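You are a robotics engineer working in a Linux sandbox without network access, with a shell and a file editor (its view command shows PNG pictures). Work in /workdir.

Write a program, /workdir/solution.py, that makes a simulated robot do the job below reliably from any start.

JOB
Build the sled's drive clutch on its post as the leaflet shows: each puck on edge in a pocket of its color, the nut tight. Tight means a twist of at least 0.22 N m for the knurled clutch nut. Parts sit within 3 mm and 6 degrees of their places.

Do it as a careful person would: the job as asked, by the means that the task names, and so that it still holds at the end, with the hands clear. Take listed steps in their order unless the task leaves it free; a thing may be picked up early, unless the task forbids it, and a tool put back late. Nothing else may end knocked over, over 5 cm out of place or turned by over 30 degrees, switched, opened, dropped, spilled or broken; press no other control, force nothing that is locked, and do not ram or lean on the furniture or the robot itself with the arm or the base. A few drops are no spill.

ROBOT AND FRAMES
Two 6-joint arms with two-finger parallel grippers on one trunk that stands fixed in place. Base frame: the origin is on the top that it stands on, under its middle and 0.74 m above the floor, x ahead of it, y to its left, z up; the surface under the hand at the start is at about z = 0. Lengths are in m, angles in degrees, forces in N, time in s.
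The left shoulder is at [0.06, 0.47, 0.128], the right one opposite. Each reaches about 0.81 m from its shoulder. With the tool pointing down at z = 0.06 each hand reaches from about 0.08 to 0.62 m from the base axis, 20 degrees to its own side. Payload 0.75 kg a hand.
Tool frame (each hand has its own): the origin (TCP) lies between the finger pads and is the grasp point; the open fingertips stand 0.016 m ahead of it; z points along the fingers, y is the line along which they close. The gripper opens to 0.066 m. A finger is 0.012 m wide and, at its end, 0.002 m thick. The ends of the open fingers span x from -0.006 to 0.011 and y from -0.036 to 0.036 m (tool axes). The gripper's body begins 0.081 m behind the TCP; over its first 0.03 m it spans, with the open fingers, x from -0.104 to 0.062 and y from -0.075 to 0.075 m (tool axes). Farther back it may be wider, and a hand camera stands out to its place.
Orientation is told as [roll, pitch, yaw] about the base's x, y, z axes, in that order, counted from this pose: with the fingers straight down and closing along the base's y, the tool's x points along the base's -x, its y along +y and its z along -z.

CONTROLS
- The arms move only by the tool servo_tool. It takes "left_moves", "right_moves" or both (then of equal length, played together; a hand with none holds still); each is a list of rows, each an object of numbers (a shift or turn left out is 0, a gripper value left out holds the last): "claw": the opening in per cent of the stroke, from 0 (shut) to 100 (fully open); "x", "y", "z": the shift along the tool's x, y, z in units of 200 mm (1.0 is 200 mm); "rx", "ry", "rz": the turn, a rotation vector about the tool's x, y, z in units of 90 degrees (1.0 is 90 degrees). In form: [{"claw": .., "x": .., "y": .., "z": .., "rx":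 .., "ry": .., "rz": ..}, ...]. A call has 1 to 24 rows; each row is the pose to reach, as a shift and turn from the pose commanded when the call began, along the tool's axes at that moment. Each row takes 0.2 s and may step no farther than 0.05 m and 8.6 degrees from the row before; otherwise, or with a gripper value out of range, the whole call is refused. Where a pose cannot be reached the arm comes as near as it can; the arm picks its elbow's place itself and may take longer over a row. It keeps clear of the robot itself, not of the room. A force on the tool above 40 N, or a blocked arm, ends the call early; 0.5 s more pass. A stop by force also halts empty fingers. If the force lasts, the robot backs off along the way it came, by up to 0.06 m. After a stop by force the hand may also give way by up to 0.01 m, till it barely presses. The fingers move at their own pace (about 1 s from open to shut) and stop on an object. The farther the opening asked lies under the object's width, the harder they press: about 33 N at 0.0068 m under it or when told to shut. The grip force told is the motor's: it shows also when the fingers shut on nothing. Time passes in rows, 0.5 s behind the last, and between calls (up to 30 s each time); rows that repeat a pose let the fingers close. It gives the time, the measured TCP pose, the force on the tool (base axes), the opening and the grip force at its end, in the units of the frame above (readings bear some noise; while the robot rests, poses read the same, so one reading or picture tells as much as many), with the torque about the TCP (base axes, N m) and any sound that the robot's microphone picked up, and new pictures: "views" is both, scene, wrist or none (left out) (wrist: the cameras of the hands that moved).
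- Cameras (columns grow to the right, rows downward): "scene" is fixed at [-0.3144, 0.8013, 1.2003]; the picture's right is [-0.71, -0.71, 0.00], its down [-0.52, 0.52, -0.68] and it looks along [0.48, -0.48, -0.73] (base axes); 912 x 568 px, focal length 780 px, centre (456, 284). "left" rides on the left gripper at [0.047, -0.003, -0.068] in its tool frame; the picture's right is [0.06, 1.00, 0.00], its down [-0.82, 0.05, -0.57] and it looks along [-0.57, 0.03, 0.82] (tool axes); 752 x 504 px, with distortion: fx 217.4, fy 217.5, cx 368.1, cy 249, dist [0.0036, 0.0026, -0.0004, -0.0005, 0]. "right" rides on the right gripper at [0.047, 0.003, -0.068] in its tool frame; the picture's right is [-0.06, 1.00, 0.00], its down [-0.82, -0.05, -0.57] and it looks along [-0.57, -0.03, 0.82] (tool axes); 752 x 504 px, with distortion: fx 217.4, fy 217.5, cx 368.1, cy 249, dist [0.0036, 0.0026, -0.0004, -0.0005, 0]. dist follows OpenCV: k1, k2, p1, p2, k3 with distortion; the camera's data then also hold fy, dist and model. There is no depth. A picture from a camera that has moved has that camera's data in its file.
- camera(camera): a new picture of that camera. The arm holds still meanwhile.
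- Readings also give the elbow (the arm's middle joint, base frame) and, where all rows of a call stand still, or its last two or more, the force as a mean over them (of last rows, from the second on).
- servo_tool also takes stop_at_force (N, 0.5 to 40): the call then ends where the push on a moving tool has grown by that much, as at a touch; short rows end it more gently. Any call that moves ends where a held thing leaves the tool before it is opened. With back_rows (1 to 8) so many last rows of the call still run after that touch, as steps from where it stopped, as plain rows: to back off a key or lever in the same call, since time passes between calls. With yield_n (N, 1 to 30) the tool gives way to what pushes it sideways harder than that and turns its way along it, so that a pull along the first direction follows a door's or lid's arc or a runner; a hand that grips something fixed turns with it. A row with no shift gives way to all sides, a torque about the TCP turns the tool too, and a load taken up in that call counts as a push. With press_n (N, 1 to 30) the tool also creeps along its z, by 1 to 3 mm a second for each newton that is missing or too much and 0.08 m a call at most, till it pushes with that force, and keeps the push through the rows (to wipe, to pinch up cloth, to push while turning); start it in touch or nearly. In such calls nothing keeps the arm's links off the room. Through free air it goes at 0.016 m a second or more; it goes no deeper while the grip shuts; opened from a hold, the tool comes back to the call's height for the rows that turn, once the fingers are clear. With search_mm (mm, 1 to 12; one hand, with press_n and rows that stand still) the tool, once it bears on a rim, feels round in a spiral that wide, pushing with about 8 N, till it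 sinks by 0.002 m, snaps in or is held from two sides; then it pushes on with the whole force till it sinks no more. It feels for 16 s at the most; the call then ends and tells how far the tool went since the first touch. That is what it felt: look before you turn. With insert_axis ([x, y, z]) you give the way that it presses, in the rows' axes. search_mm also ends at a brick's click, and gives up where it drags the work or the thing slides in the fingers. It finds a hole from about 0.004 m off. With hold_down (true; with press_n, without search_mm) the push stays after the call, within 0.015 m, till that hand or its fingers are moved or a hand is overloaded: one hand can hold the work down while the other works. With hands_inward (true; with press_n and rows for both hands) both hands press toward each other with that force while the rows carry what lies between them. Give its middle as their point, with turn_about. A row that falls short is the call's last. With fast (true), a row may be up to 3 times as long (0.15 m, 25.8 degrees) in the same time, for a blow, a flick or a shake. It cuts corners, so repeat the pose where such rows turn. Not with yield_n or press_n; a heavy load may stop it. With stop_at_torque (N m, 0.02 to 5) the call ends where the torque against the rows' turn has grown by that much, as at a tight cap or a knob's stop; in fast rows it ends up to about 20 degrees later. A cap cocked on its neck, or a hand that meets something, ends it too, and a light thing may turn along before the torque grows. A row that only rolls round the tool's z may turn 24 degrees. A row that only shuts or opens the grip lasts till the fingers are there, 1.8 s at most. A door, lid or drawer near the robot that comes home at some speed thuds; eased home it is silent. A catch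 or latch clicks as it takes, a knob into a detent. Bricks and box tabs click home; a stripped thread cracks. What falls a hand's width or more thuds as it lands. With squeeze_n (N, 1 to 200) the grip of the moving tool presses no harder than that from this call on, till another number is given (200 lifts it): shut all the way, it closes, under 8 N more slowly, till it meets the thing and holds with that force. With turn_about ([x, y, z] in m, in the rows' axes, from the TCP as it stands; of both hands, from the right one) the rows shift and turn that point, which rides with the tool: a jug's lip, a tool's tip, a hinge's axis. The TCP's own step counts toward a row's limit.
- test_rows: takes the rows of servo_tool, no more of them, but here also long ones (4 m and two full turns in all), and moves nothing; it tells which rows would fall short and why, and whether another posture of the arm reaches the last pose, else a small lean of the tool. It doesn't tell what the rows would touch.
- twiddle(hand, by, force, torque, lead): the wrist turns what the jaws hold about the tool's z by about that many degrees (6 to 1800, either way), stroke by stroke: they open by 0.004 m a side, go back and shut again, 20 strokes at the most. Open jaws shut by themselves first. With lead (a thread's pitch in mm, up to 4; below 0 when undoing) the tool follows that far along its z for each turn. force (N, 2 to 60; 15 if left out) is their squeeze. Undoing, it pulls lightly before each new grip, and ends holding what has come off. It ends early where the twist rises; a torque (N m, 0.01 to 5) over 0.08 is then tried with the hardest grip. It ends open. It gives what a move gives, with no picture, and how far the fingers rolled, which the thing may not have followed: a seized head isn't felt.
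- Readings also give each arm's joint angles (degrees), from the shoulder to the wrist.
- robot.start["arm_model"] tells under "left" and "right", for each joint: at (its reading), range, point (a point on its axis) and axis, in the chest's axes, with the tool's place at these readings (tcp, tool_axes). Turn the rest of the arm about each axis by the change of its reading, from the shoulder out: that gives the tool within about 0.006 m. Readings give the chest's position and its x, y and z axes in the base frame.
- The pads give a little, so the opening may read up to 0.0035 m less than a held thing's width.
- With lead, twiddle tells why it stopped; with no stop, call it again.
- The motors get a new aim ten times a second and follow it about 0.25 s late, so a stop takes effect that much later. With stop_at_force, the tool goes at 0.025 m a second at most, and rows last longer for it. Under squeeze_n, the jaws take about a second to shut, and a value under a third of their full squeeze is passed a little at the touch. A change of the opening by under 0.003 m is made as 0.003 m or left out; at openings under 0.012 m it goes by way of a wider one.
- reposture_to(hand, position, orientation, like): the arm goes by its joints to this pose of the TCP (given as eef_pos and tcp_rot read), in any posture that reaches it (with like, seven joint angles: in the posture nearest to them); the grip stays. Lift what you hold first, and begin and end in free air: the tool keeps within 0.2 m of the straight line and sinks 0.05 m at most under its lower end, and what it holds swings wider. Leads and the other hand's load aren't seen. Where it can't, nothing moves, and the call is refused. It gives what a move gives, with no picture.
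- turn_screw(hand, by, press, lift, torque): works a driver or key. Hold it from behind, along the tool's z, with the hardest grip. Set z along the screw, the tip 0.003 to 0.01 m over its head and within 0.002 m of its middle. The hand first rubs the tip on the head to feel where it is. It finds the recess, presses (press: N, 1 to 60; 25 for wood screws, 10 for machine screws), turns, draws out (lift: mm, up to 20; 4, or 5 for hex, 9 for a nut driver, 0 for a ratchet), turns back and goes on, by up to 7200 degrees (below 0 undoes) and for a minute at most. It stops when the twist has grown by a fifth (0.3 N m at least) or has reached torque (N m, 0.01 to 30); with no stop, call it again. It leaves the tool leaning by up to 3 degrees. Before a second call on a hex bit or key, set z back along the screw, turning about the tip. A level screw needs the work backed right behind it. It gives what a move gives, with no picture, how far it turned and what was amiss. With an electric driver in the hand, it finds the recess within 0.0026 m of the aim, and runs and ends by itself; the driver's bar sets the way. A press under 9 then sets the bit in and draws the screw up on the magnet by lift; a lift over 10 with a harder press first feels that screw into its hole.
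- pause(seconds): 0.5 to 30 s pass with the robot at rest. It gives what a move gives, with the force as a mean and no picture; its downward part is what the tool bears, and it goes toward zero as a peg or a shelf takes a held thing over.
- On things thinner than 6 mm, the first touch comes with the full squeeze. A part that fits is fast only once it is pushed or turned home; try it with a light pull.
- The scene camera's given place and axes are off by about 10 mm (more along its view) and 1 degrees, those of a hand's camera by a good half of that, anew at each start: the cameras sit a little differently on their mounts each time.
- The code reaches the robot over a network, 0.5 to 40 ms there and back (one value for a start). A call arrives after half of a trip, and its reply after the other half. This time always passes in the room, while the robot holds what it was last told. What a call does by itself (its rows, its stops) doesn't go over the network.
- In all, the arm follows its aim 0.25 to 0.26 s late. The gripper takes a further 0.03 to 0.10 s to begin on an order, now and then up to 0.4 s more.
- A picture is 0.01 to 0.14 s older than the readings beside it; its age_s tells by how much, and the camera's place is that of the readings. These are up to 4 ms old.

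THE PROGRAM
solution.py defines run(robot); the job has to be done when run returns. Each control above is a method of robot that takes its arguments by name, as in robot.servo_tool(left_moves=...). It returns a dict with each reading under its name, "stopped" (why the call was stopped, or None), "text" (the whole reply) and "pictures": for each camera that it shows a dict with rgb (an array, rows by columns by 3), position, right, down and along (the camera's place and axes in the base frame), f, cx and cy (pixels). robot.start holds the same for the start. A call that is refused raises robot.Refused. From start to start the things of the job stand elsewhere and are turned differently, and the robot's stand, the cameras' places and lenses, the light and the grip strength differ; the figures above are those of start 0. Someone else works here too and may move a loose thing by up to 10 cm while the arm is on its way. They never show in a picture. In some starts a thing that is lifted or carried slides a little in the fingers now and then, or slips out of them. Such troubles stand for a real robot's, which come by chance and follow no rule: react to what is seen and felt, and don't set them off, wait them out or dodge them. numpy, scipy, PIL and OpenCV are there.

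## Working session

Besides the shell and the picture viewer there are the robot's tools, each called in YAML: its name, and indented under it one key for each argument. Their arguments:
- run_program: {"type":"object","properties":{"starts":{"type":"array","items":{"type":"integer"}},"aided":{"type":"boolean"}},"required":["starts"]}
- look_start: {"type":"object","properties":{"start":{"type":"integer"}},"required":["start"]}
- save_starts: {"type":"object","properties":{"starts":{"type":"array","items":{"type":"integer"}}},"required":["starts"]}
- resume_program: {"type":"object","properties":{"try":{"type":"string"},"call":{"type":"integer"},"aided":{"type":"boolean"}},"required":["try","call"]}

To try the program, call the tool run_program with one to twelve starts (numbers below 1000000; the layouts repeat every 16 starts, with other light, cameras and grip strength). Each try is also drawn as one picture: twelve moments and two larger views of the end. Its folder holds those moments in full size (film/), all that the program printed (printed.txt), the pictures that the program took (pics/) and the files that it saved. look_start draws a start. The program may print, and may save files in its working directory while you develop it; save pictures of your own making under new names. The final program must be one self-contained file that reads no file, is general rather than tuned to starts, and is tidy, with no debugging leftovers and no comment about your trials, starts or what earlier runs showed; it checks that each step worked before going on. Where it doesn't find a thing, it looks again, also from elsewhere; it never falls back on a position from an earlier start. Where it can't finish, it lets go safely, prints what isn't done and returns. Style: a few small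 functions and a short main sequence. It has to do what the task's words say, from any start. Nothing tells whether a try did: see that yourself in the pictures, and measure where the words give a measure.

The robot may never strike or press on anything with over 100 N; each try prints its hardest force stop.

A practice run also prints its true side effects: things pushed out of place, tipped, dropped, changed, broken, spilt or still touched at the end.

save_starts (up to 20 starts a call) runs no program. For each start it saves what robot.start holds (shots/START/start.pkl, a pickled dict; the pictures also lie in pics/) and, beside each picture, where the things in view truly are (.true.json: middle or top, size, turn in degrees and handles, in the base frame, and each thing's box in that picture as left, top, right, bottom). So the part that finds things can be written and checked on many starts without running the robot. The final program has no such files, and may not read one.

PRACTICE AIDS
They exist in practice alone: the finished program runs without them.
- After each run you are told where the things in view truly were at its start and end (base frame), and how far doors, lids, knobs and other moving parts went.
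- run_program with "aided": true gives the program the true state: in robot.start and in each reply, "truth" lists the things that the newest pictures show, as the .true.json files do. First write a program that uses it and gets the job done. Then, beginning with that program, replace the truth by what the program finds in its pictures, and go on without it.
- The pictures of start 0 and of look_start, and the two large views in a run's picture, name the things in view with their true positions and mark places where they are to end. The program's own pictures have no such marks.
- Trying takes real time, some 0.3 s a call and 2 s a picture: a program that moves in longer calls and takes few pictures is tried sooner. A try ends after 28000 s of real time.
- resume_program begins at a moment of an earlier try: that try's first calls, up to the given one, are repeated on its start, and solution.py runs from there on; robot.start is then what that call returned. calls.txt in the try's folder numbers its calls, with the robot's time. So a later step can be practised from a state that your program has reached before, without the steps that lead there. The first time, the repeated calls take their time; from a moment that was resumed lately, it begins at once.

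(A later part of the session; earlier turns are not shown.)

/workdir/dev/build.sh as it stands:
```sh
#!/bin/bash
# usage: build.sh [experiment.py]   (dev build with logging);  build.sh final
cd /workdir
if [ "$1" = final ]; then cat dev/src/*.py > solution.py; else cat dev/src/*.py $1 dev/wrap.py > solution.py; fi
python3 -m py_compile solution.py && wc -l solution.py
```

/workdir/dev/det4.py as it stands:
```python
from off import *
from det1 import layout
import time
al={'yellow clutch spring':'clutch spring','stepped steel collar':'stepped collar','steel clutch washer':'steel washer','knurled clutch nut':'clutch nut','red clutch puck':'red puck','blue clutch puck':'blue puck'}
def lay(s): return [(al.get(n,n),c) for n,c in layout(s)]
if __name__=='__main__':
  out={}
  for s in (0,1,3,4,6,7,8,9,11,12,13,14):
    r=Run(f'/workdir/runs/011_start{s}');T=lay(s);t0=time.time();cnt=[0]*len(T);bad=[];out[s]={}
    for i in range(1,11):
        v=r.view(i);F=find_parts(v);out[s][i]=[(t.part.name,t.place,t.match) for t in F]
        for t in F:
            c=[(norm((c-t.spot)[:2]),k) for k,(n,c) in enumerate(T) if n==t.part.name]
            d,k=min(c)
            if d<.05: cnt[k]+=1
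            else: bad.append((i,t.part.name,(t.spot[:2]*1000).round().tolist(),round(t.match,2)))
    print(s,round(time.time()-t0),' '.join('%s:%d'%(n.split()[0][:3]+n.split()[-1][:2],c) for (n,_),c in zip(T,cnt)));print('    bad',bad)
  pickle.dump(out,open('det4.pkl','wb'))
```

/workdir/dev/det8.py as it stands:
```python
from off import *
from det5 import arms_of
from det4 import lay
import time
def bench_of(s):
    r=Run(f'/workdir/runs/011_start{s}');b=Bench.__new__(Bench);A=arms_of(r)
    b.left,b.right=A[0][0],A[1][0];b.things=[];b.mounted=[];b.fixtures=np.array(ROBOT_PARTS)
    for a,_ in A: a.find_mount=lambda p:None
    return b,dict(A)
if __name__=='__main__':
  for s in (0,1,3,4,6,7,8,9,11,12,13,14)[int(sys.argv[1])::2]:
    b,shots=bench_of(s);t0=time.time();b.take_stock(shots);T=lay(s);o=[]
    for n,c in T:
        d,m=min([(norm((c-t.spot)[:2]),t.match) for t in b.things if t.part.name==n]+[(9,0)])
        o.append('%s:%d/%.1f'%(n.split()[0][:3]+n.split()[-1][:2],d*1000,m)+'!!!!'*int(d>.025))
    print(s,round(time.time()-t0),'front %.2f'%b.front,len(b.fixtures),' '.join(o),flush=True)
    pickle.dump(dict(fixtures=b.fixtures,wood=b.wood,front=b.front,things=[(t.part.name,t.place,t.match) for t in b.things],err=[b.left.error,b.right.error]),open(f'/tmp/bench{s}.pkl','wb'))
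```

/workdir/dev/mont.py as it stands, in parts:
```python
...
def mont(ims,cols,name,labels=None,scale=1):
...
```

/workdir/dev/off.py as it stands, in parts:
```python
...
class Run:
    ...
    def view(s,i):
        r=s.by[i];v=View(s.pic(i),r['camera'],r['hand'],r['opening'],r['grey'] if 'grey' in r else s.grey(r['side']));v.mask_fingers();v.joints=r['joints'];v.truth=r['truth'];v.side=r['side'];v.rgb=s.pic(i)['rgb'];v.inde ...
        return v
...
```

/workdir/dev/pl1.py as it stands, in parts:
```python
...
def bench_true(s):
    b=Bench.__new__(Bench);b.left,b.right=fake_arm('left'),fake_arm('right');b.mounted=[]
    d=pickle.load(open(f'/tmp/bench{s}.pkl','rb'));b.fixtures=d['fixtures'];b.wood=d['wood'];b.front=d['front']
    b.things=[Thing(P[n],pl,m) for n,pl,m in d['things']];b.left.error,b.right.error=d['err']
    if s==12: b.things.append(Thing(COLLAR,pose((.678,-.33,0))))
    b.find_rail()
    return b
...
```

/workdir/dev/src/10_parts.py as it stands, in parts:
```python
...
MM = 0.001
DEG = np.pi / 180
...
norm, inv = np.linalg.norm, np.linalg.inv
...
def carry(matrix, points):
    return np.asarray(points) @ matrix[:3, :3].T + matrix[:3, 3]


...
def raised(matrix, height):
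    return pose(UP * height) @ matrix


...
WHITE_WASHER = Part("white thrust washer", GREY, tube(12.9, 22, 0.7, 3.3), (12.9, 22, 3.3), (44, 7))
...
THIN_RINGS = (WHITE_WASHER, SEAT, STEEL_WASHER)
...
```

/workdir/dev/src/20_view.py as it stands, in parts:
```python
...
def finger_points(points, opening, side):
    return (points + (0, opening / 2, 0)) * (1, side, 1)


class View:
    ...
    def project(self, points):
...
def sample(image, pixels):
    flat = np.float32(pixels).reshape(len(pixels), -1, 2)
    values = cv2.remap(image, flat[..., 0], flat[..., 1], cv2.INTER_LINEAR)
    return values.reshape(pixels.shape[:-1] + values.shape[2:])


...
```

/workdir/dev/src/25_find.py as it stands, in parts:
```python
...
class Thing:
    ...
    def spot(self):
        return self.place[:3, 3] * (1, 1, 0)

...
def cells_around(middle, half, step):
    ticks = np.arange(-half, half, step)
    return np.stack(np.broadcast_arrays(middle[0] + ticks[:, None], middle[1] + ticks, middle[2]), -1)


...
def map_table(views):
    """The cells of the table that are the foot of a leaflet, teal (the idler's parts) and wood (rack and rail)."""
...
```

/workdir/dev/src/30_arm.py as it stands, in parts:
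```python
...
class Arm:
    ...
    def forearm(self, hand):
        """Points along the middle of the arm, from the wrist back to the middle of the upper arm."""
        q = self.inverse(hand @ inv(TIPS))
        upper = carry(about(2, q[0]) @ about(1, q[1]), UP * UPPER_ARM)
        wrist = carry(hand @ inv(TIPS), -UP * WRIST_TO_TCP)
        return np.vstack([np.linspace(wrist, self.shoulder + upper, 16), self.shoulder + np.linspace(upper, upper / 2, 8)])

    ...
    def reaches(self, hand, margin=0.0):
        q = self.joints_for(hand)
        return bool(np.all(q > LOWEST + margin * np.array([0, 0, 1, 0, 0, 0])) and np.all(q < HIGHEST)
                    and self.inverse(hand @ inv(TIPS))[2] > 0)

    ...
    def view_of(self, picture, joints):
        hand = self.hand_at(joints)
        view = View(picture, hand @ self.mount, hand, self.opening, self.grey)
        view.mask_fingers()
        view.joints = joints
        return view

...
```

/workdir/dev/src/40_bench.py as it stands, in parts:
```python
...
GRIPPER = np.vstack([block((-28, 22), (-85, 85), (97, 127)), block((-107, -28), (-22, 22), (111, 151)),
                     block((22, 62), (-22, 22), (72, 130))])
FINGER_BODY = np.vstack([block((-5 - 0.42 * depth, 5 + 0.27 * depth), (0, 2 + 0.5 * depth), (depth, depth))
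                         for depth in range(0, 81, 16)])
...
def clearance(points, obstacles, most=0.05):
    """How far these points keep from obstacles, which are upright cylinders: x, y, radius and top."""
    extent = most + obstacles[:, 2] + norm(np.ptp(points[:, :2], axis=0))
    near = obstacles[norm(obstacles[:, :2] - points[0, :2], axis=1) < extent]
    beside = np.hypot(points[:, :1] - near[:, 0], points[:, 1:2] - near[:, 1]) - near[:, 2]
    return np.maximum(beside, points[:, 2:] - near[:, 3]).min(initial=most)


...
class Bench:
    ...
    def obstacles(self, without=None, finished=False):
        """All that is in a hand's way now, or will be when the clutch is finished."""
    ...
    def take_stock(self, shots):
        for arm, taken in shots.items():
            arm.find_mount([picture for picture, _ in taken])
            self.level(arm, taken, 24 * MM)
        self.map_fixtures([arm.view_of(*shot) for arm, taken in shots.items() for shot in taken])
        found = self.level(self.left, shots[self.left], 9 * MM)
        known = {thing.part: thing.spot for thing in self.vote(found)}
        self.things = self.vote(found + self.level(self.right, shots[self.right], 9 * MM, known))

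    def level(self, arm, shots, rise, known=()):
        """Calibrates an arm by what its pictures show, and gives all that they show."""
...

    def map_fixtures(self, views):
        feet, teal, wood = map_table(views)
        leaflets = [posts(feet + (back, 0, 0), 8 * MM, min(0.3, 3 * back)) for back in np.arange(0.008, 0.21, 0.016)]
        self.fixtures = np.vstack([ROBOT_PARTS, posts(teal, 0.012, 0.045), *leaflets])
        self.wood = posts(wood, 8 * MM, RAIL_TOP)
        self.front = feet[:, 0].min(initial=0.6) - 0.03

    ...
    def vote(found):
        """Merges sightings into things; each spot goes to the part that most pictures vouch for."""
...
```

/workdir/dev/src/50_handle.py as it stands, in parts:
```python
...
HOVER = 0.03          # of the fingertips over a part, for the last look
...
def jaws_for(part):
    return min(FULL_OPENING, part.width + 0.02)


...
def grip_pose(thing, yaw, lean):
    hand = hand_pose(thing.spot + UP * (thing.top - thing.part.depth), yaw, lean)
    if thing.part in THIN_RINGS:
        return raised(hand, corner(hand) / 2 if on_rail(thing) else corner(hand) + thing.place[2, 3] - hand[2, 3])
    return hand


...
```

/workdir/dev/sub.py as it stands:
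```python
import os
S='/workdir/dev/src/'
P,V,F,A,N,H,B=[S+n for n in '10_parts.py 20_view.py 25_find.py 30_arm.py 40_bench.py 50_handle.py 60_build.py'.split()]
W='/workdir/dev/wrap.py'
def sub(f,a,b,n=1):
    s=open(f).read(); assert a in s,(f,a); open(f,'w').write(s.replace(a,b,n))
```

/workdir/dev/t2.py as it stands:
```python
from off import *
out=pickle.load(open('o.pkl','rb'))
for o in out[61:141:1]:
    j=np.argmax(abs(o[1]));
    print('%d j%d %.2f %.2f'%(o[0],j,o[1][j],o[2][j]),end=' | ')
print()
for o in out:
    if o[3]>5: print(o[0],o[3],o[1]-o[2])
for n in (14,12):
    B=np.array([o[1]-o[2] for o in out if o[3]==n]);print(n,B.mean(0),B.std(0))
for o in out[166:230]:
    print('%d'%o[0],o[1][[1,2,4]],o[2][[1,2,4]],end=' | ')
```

```bash
cd /workdir/dev; cat > /tmp/t.py <<'EOF'
import sys;sys.path.insert(0,'/workdir/dev')
from pl1 import *
b=bench_true(1);t=[t for t in b.things if t.part is WHITE_WASHER][0];print(t.place[:3,3],b.front)
ob=b.obstacles(t)
for arm in (b.left,b.right):
  for yaw in range(-130,131,5):
    if t.part.radius*abs(np.cos(yaw*DEG-b.rail))<18*MM: continue
    for lean in (0,10,20,30,40):
        hand=grip_pose(t,yaw*DEG,lean*DEG)
        if arm.reaches(hand,8*DEG) and arm.reaches(raised(hand,t.part.depth+HOVER)):
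            fingers = np.vstack([finger_points(FINGER_BODY, jaws_for(t.part), side) for side in (-1, 1)])
            print(arm.side,yaw,lean,np.array([clearance(carry(hand,GRIPPER),ob),clearance(carry(hand,fingers),ob),clearance(arm.forearm(hand),ob+(0,0,.03,.03))])*1000)
print([(x.part.name,(x.spot*1000).round()) for x in b.things])
f=b.fixtures; n=f[(norm(f[:,:2]-t.spot[:2],axis=1)<.09)];print(n)
EOF
python3 /tmp/t.py
```

```text
[ 0.45 -0.06  0.01] 0.4380000000000007
left -105 40 [-7.63 -7.4  -3.14]
left -100 40 [-6.65 -7.39  8.51]
left -95 30 [-6.67 -7.81 22.74]
left -95 40 [-4.76 -7.01 20.13]
left -90 30 [-7.8  -7.8  31.92]
left -90 40 [-7.74 -7.51 27.41]
left -85 30 [-7.33 -7.62 41.08]
left -85 40 [-6.68 -7.2  27.88]
left -80 30 [-6.11 -6.62 47.25]
left -80 40 [-6.74 -6.57 39.75]
left -75 30 [-6.79 -7.57 41.55]
left -75 40 [-7.23 -6.29 50.  ]
left -70 30 [-6.64 -7.62 38.74]
left -70 40 [-7.99 -7.17 43.24]
left -65 30 [-5.44 -6.66 34.93]
left -65 40 [-5.49 -7.29 33.27]
left -60 30 [-5.36 -7.43 34.92]
left -55 30 [-5.86 -5.85 30.6 ]
right -120 0 [-5.84 -5.46 45.42]
right -115 0 [-6.54 -5.67 45.18]
right -110 0 [-5.54 -6.26 44.94]
right -105 0 [-4.35 -7.42 44.69]
right -100 0 [-6.84 -6.71 44.43]
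right -95 0 [-2.79 -5.95 44.17]
right -90 0 [-4.85 -7.68 43.91]
right -85 0 [-5.66 -7.6  43.65]
right -80 0 [-5.85 -7.23 43.39]
right -80 10 [-6.84 -7.09 38.48]
right -75 0 [-6.94 -6.31 43.13]
right -75 10 [-7.13 -5.81 41.48]
right -70 0 [-6.45 -7.49 42.89]
right -70 10 [-7.35 -7.44 44.44]
right -65 0 [-6.12 -7.02 42.65]
right -65 10 [-6.32 -6.7  47.36]
right -60 0 [-6.34 -6.79 42.42]
right -60 10 [-6.76 -5.53 50.  ]
right -55 0 [-6.   -5.97 42.2 ]
right -55 10 [-5.2  -6.92 50.  ]
right -55 20 [-6.86 -5.76 50.  ]
right 60 0 [-7.22 -7.25 41.69]
right 60 10 [-5.83 -6.24 50.  ]
right 60 20 [-2.1  -5.24 50.  ]
right 60 30 [-3.48 -5.47 50.  ]
right 65 0 [-5.57 -6.63 41.83]
right 65 10 [-6.58 -6.34 50.  ]
right 65 20 [-6.  -6.3 50. ]
right 65 30 [-3.11 -5.36 50.  ]
right 70 0 [-5.54 -6.75 41.99]
right 70 10 [-6.89 -6.43 50.  ]
right 70 20 [-4.63 -6.23 50.  ]
right 70 30 [-4.83 -5.06 50.  ]
right 70 40 [-4.99 -5.73 50.  ]
right 75 0 [-6.23 -7.42 42.16]
right 75 10 [-6.45 -7.49 50.  ]
right 75 20 [-6.43 -7.71 50.  ]
right 75 30 [-3.3  -7.86 50.  ]
right 75 40 [-1.63 -7.75 50.  ]
right 80 0 [-3.61 -5.77 42.35]
right 80 10 [-7.4  -7.83 50.  ]
right 80 20 [-6.05 -7.84 50.  ]
right 80 30 [-4.97 -7.81 50.  ]
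right 80 40 [-3.49 -6.43 50.  ]
right 85 0 [-6.81 -6.07 42.56]
right 85 10 [-6.2  -6.77 47.1 ]
right 85 20 [-7.05 -6.01 50.  ]
right 85 30 [-7.4  -7.86 48.19]
right 85 40 [-5.69 -7.6  50.  ]
right 90 0 [-3.32 -7.73 42.78]
right 90 10 [-4.89 -7.56 44.11]
right 90 20 [-4.89 -7.81 44.15]
right 90 30 [-4.88 -7.85 48.19]
right 90 40 [-4.87 -7.76 50.  ]
right 95 0 [-5.37 -7.36 43.01]
right 95 10 [-5.68 -7.42 41.11]
right 95 20 [-4.17 -7.54 37.96]
right 95 30 [-3.1  -7.54 45.17]
right 95 40 [-2.06 -7.2  50.  ]
right 100 0 [-6.28 -6.28 43.25]
right 100 10 [-6.9  -7.42 38.1 ]
right 100 20 [-5.31 -7.4  31.78]
right 100 30 [-7.59 -7.61 36.7 ]
right 100 40 [-6.8  -6.88 43.56]
right 105 0 [-6.51 -6.91 43.5 ]
right 105 10 [-6.85 -6.76 35.12]
right 105 20 [-7.01 -6.59 25.66]
right 105 30 [-7.05 -5.95 28.09]
right 105 40 [-7.07 -7.21 35.84]
right 110 0 [-7.58 -7.58 43.76]
right 110 10 [-6.22 -7.44 32.2 ]
right 110 20 [-5.79 -7.56 19.67]
right 110 30 [-6.64 -7.53 19.36]
right 110 40 [-7.17 -7.17 28.48]
right 115 0 [-6.28 -6.44 44.02]
right 115 10 [-5.49 -6.11 29.37]
right 115 20 [-6.48 -7.42 15.22]
right 115 30 [-6.83 -5.87 10.52]
right 115 40 [-5.67 -6.51 25.87]
right 120 0 [-7.57 -7.17 44.28]
right 120 10 [-6.88 -7.04 26.66]
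right 120 20 [-5.63 -6.45 15.22]
right 120 30 [-6.89 -7.18  1.58]
right 120 40 [-6.37 -7.37 17.31]
right 125 0 [-7.16 -7.04 44.54]
right 125 10 [-6.14 -5.74 24.11]
right 125 20 [-6.15 -7.09 15.22]
right 125 30 [-7.49 -6.88  0.19]
right 125 40 [-7.48 -7.79  9.34]
[('sliding sheave', array([197., 325.,  -0.])), ('post', array([289.,  72.,  -0.])), ('clutch cover', array([548., 412.,   0.])), ('white thrust washer', array([454., -63.,   0.])), ('red puck', array([ 240., -111.,    0.])), ('clutch spring', array([369., 187.,  -0.])), ('blue puck', array([ 239., -160.,    0.])), ('red puck', array([241., -63.,   0.])), ('blue puck', array([ 245., -248.,    0.])), ('steel washer', array([ 458., -289.,    0.])), ('black spring seat', array([ 456., -206.,    0.])), ('black spring seat', array([ 458., -130.,    0.])), ('clutch nut', array([316., -25.,  -0.])), ('red puck', array([ 245., -200.,    0.])), ('bronze bushing', array([132.,  87.,  -0.])), ('blue puck', array([ 246., -308.,    0.])), ('stepped collar', array([ 154., -251.,    0.]))]
[[ 0.48 -0.02  0.01  0.02]
 [ 0.48 -0.01  0.01  0.02]
 [ 0.48  0.    0.01  0.02]
 [ 0.48  0.02  0.01  0.02]
 [ 0.49 -0.13  0.01  0.02]
 [ 0.49 -0.12  0.01  0.02]
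 [ 0.49 -0.1   0.01  0.02]
 [ 0.49 -0.09  0.01  0.02]
 [ 0.49 -0.08  0.01  0.02]
 [ 0.49 -0.07  0.01  0.02]
 [ 0.49 -0.06  0.01  0.02]
 [ 0.49 -0.04  0.01  0.02]
 [ 0.49 -0.03  0.01  0.02]
 [ 0.49 -0.02  0.01  0.02]
 [ 0.49 -0.01  0.01  0.02]
 [ 0.49  0.    0.01  0.02]
 [ 0.49  0.02  0.01  0.02]
 [ 0.51  0.    0.01  0.02]
 [ 0.49 -0.02  0.01  0.07]
 [ 0.49 -0.01  0.01  0.07]
 [ 0.49  0.    0.01  0.07]
 [ 0.49  0.02  0.01  0.07]
 [ 0.5  -0.13  0.01  0.07]
 [ 0.5  -0.12  0.01  0.07]
 [ 0.5  -0.1   0.01  0.07]
 [ 0.5  -0.09  0.01  0.07]
 [ 0.5  -0.08  0.01  0.07]
 [ 0.5  -0.07  0.01  0.07]
 [ 0.5  -0.06  0.01  0.07]
 [ 0.5  -0.04  0.01  0.07]
 [ 0.5  -0.03  0.01  0.07]
 [ 0.5  -0.02  0.01  0.07]
 [ 0.5  -0.01  0.01  0.07]
 [ 0.5   0.    0.01  0.07]
 [ 0.51 -0.02  0.01  0.12]
 [ 0.51 -0.01  0.01  0.12]
 [ 0.51  0.    0.01  0.12]
 [ 0.52 -0.12  0.01  0.12]
 [ 0.52 -0.1   0.01  0.12]
 [ 0.52 -0.09  0.01  0.12]
 [ 0.52 -0.08  0.01  0.12]
 [ 0.52 -0.07  0.01  0.12]
 [ 0.52 -0.06  0.01  0.12]
 [ 0.52 -0.04  0.01  0.12]
 [ 0.52 -0.03  0.01  0.12]
 [ 0.52 -0.02  0.01  0.12]
 [ 0.52 -0.01  0.01  0.12]
 [ 0.52 -0.02  0.01  0.17]
 [ 0.52 -0.01  0.01  0.17]
 [ 0.54 -0.09  0.01  0.17]
 [ 0.54 -0.08  0.01  0.17]
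 [ 0.54 -0.07  0.01  0.17]
 [ 0.54 -0.06  0.01  0.17]
 [ 0.54 -0.04  0.01  0.17]
 [ 0.54 -0.03  0.01  0.17]]
```

```bash
cd /workdir/dev; cat > /tmp/t.py <<'EOF'
import sys;sys.path.insert(0,'/workdir/dev')
from pl1 import *
for s in (0,1,3,4,6,7,8,9,11,12,13,14):
    b=bench_true(s);f=b.fixtures;f=f[abs(f[:,3]-.024)<1e-6]
    o=[]
    for t in b.things:
        if t.part in THIN_RINGS:
            d=norm(f[:,:2]-(.008,0)-t.spot[:2],axis=1);o.append((round(t.spot[1]*1000),round(d.min()*1000)))
    print(s,sorted(o),'y range',f[:,1].min().round(2),f[:,1].max().round(2))
r=Run('/workdir/runs/018_start1')
ims=[]
for i in (1,2,7,8):
    v=r.view(i);cells=cells_around(np.array([.45,-.05,0]),.25,.001);im=sample(np.float32(v.rgb),v.project(cells));ims.append(np.uint8(im[::-1,::-1]))
mont(ims,2,'/workdir/v/a.png')
EOF
python3 /tmp/t.py; grep -n "whi" /workdir/runs/018_start1/dev.txt | head
```

```text
0 [(-181, 126), (-109, 85), (-34, 34), (47, 35)] y range -0.7 0.36
1 [(-289, 98), (-206, 81), (-130, 23), (-63, 26)] y range -0.76 0.24
3 [(-172, 137), (-104, 92), (-28, 57), (51, 57)] y range -0.74 0.39
4 [(-228, 140), (-151, 79), (-79, 49), (-7, 47)] y range -0.8 0.33
6 [(-179, 130), (-101, 56), (-17, 35), (50, 37)] y range -0.74 0.36
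7 [(-132, 113), (-61, 60), (13, 59), (89, 58)] y range -0.68 0.39
8 [(-176, 130), (-105, 81), (-30, 55), (46, 59)] y range -0.52 0.35
9 [(-276, 146), (-202, 187), (-118, 106), (-54, 57)] y range -0.8 0.41
11 [(-236, 129), (-164, 72), (-83, 50), (-14, 52)] y range -0.79 0.3
12 [(-277, 121), (-210, 64), (-132, 45), (-59, 45)] y range -0.8 0.24
13 [(-330, 137), (-262, 79), (-186, 49), (-111, 51)] y range -0.8 0.21
14 [(-181, 122), (-110, 69), (-35, 57), (46, 53)] y range -0.74 0.34
23:  seen #22 white thrust washer [468.5 -61.3  19.1] m0.73 TRUE [465 -55] z14 tilt0
42:<run_path>.Trouble: the white thrust washer can't be found
```

View /workdir/v/a.png

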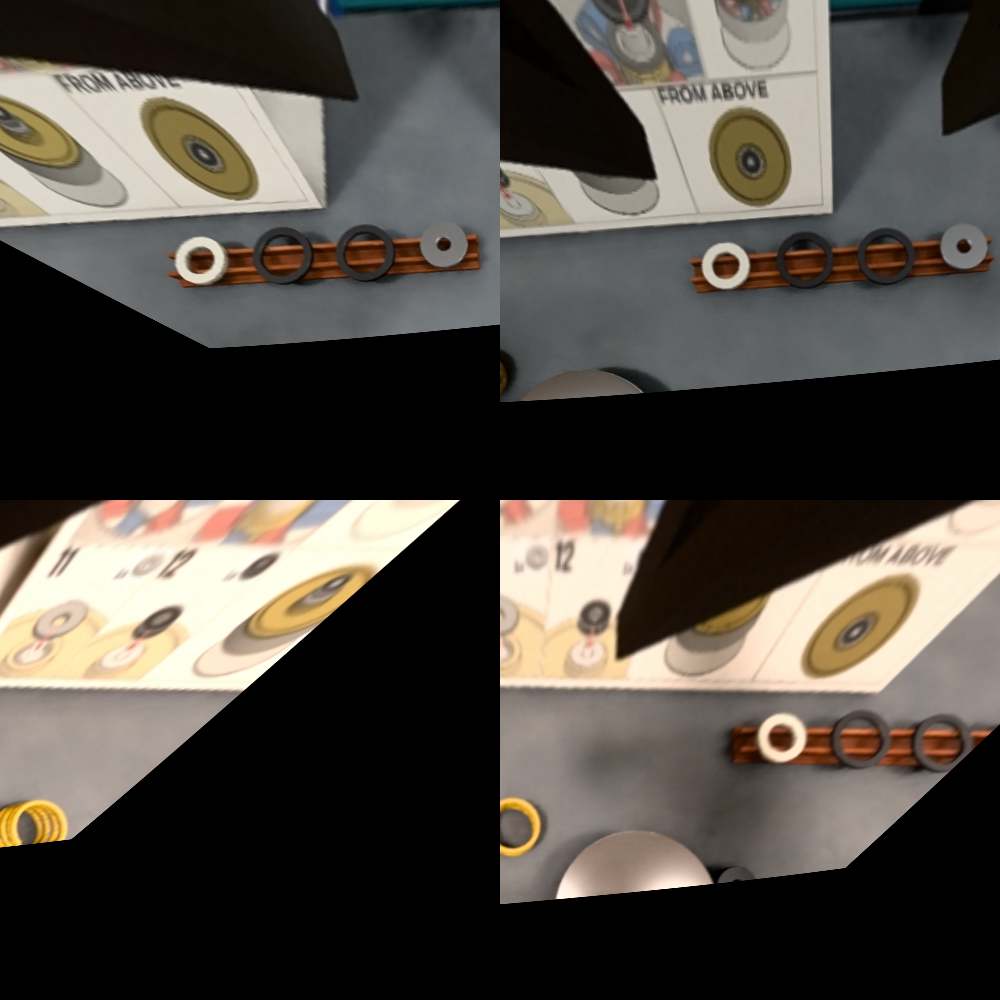

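```bash
cd /workdir/dev; python3 - <<'EOF'
from sub import *
sub(N,'''        self.map_fixtures([arm.view_of(*shot) for arm, taken in shots.items() for shot in taken])
        found = self.level(self.left, shots[self.left], 9 * MM)
        known = {thing.part: thing.spot for thing in self.vote(found)}
        self.things = self.vote(found + self.level(self.right, shots[self.right], 9 * MM, known))
''','''        self.map_fixtures(shots)
        found = self.level(self.left, shots[self.left], 9 * MM)
        known = {thing.part: thing.spot for thing in self.vote(found)}
        self.things = self.vote(found + self.level(self.right, shots[self.right], 9 * MM, known))
        self.map_fixtures(shots)
''')
sub(N,'''    def map_fixtures(self, views):
        feet, teal, wood = map_table(views)
''','''    def map_fixtures(self, shots):
        feet, teal, wood = map_table([arm.view_of(*shot) for arm, taken in shots.items() for shot in taken])
''')
EOF
(python3 det8.py 0 > /tmp/a0 2>&1 &  python3 det8.py 1 > /tmp/a1 2>&1; wait); cat /tmp/a0 /tmp/a1 | cut -c1-250; head -9 /tmp/t.py > /tmp/t2.py; sed -i '/^r=Run/d' /tmp/t2.py; python3 /tmp/t2.py
```

```text
0 39 front 0.53 1573 brobu:4/1.0 whiwa:2/1.6 slish:1/0.9 blase:5/0.6 blase:4/1.4 clusp:3/2.1 redpu:2/0.9 blupu:6/1.5 redpu:2/0.9 blupu:3/2.0 redpu:2/1.9 blupu:0/1.5 steco:4/1.4 cluco:5/1.4 stewa:5/1.5 clunu:1/1.4 pospo:1/0.8
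3 36 front 0.55 1531 brobu:3/1.1 whiwa:6/1.4 slish:3/0.6 blase:5/0.6 blase:4/1.4 clusp:6/1.6 redpu:2/0.9 blupu:6/1.5 redpu:4/0.9 blupu:7/1.9 redpu:5/1.3 blupu:4/1.4 steco:0/1.1 cluco:9/0.5 stewa:3/1.6 clunu:4/1.2 pospo:3/0.6
6 40 front 0.44 1836 brobu:17/2.0 whiwa:16/1.6 slish:10/0.4 blase:13/0.5 blase:19/1.3 clusp:12/0.6 redpu:13/1.6 blupu:18/2.7 redpu:16/1.7 blupu:18/2.2 redpu:15/2.0 blupu:5/1.5 steco:14/1.0 cluco:12/0.9 stewa:10/2.0 clunu:6/1.3 pospo:14/0.8
8 36 front 0.55 1019 brobu:6/2.1 whiwa:9/1.7 slish:8/1.2 blase:5/0.9 blase:8/1.4 clusp:8/1.8 redpu:7/0.9 blupu:13/1.6 redpu:5/1.2 blupu:8/1.8 redpu:7/2.1 blupu:7/1.6 steco:3/0.6 cluco:10/1.0 stewa:9/2.0 clunu:5/0.8 pospo:6/1.2
11 38 front 0.44 1644 brobu:6/1.6 whiwa:9/1.0 slish:4/1.4 blase:11/1.6 blase:9/1.0 clusp:6/2.9 redpu:9/1.7 blupu:5/1.9 redpu:2/1.3 blupu:2/1.6 redpu:9/0.9 blupu:9/1.6 steco:5/0.8 cluco:7/1.7 stewa:12/2.2 clunu:5/1.3 pospo:4/1.3
13 38 front 0.49 1667 brobu:4/0.6 whiwa:6/2.3 slish:3/0.9 blase:6/1.4 blase:7/1.7 clusp:5/1.2 redpu:3/1.9 blupu:3/1.5 redpu:3/1.6 blupu:2/1.5 redpu:4/1.1 blupu:4/1.0 steco:5/0.3 cluco:7/1.3 stewa:5/1.7 clunu:4/1.7 pospo:4/0.8
1 38 front 0.47 1784 brobu:16/1.1 whiwa:13/2.8 slish:9/1.1 blase:7/1.4 blase:7/1.3 clusp:12/2.1 redpu:16/1.9 blupu:18/2.0 redpu:17/2.1 blupu:15/1.6 redpu:10/1.2 blupu:15/1.0 steco:18/0.4 cluco:11/0.8 stewa:12/1.5 clunu:13/1.3 pospo:13/0.9
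4 38 front 0.49 2015 brobu:3/1.2 whiwa:4/1.7 slish:3/1.3 blase:5/1.4 blase:5/1.4 clusp:7/2.4 redpu:6/0.9 blupu:5/2.3 redpu:5/2.1 blupu:4/1.6 redpu:4/1.5 blupu:7/1.5 steco:4/0.8 cluco:5/1.4 stewa:7/2.6 clunu:9/0.4 pospo:4/1.3
7 38 front 0.49 1736 brobu:8/2.1 whiwa:8/1.7 slish:10/0.4 blase:8/0.7 blase:8/1.3 clusp:6/1.8 redpu:9/1.6 blupu:7/2.2 redpu:6/1.5 blupu:5/2.5 redpu:7/1.4 blupu:7/2.1 steco:11/1.1 cluco:12/0.9 stewa:11/2.1 clunu:8/2.0 pospo:7/0.9
9 38 front 0.44 1647 brobu:9/1.1 whiwa:6/2.5 slish:5/0.5 blase:12/1.8 blase:10/1.0 clusp:8/1.2 redpu:10/2.1 blupu:9/2.1 redpu:10/2.1 blupu:5/1.5 redpu:7/1.3 blupu:5/1.5 steco:8/0.5 cluco:7/1.7 stewa:10/2.3 clunu:6/0.9 pospo:8/0.9
12 37 front 0.53 1764 brobu:4/2.1 whiwa:5/1.8 slish:3/1.4 blase:4/0.8 blase:6/1.1 clusp:7/1.7 redpu:6/0.6 blupu:4/2.0 redpu:3/1.8 blupu:2/1.3 redpu:1/0.9 blupu:2/1.3 steco:9000/0.0!!!! cluco:7/0.9 stewa:4/2.1 clunu:5/2.2 pospo:4/0.5
14 35 front 0.53 1808 brobu:6/1.7 whiwa:7/1.6 slish:5/0.4 blase:7/1.0 blase:7/1.4 clusp:5/1.6 redpu:8/0.9 blupu:9/1.9 redpu:8/0.9 blupu:7/1.8 redpu:10/1.5 blupu:8/1.5 steco:10/1.1 cluco:9/1.4 stewa:6/1.6 clunu:10/1.7 pospo:9/0.8
0 [(-181, 137), (-109, 80), (-34, 58), (47, 59)] y range -0.73 0.36
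1 [(-289, 124), (-206, 64), (-130, 47), (-64, 50)] y range -0.8 0.24
3 [(-172, 146), (-104, 91), (-28, 56), (51, 57)] y range -0.74 0.39
4 [(-228, 140), (-151, 79), (-79, 49), (-7, 47)] y range -0.8 0.33
6 [(-179, 135), (-101, 64), (-27, 52), (50, 49)] y range -0.74 0.36
7 [(-132, 113), (-61, 60), (13, 59), (89, 58)] y range -0.69 0.39
8 [(-176, 136), (-105, 100), (-30, 56), (46, 59)] y range -0.52 0.35
9 [(-277, 139), (-202, 187), (-118, 106), (-54, 57)] y range -0.8 0.41
11 [(-236, 129), (-164, 72), (-83, 50), (-14, 52)] y range -0.79 0.3
12 [(-277, 115), (-210, 66), (-132, 57), (-59, 57)] y range -0.8 0.24
13 [(-330, 129), (-262, 70), (-186, 49), (-111, 51)] y range -0.8 0.2
14 [(-181, 111), (-110, 63), (-35, 57), (46, 53)] y range -0.74 0.34
```

```bash
cd /workdir/dev; (python3 pl1.py 0 > /tmp/a0 2>&1 &  python3 pl1.py 1 > /tmp/a1 2>&1; wait); cat /tmp/a0 /tmp/a1 | sed 's/repu[^ ]* //g; s/blpu[^ ]* //g'; grep -o '[a-z]*:[^ ]*!!!' /tmp/a0 /tmp/a1; ./build.sh
```

```text
0 6 rail 89 brbu:L28,-47,10 whwa:L17,-62,20 slsh:L50,-31,0 blse:>l20,-47,29@405,335 blse:>r20,48,10@120,5 clsp:>l7,-57,0!!! stco:>r35,23,0@120,4 clco:L50,9,0 stwa:>r32,62,0@119,5 clnu:L48,-76,0
3 4 rail 89 brbu:L18,-51,0 whwa:L16,-62,20 slsh:L50,-16,0 blse:>l22,-47,29@195,125 blse:>r23,48,10@120,5 clsp:L19,-132,20 stco:>r37,26,0@120,5 clco:L50,7,0 stwa:>r35,63,0@119,5 clnu:>r39,39,0@119,5
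6 3 rail -92 brbu:L45,-53,0 whwa:L11,-58,20 slsh:L50,35,0 blse:L19,-53,20 blse:>l20,-56,29@404,334 clsp:L20,39,0 stco:L16,-116,20 clco:L50,13,0 stwa:>r38,58,0@119,4 clnu:>r30,45,0@119,5
8 2 rail -89 brbu:L37,-67,0 whwa:L18,-62,20 slsh:L50,-3,0 blse:>l25,-47,29@405,605 blse:>r31,48,10@120,-9 clsp:L19,-31,20 stco:L19,-100,0 clco:L50,10,0 stwa:>r36,62,0@119,-9 clnu:L34,-78,0
11 4 rail -90 brbu:L23,-59,0 whwa:L10,-63,20 slsh:L50,-52,0 blse:L14,-57,20 blse:>r29,70,0@105,-40 clsp:L14,-133,10 stco:L14,-10,10 clco:L50,5,0 stwa:>r31,63,0@105,-39 clnu:>r40,39,0@104,-24
13 8 rail 89 brbu:L26,-80,0 whwa:>r20,61,29@119,-10 slsh:L50,-69,0 blse:>r25,44,20@119,-24 blse:>r30,76,0@105,-40 clsp:>r19,112,29@120,-24 stco:>r44,10,0@105,-40 clco:L50,-21,0 stwa:>r32,59,0@105,-24 clnu:>r32,37,0@104,-25
1 6 rail 89 brbu:L35,-79,0 whwa:>l16,-63,29@375,274 slsh:L50,-46,0 blse:>r21,50,20@105,-39 blse:>r28,73,0@105,-40 clsp:L20,-72,20 stco:>r32,66,0@105,-40 clco:L50,-6,0 stwa:>r34,54,0@105,-25 clnu:>r18,90,29@105,4
4 4 rail -90 brbu:L26,-53,0 whwa:L9,-59,20 slsh:L50,-10,0 blse:>l25,-53,29@419,545 blse:>r24,68,0@105,-39 clsp:L19,36,0 stco:L25,-80,0 clco:L50,1,0 stwa:>r36,60,0@120,-10 clnu:>r50,63,0@119,-9
7 3 rail -89 brbu:L27,-58,0 whwa:L17,-62,20 slsh:L50,22,0 blse:L31,-48,20 blse:>l23,-51,29@420,379 clsp:L26,-20,0 stco:>r44,46,0@120,4 clco:L50,13,0 stwa:>r27,69,0@119,5 clnu:L27,-61,0
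9 4 rail 89 brbu:L20,-107,0 whwa:>r19,68,0@104,-55 slsh:L50,-79,0 blse:>l20,-57,29@344,230 blse:>r34,46,0@105,-55 clsp:L14,4,20 stco:>r50,31,0@104,-39 clco:L50,0,0 stwa:>r36,57,0@104,-55 clnu:>r41,25,0@104,-39
12 5 rail -91 brbu:L18,-80,0 whwa:>r22,61,29@104,-25 slsh:L50,-42,0 blse:>r28,46,20@104,-39 blse:>r28,69,0@105,-40 clsp:L15,53,0 stco:>r14,-37,29@105,-39 clco:L50,0,0 stwa:>r24,62,0@105,-24 clnu:>r23,77,20@104,4
14 3 rail 89 brbu:L34,-64,0 whwa:L12,-63,20 slsh:L50,5,0 blse:>l26,-48,29@150,110 blse:>r23,58,10@119,20 clsp:L18,-101,20 stco:L21,-94,0 clco:L45,0,0 stwa:>r25,72,0@120,5 clnu:>l20,9,29@149,109
/tmp/a0:clsp:>l7,-57,0!!!
1432 solution.py
```

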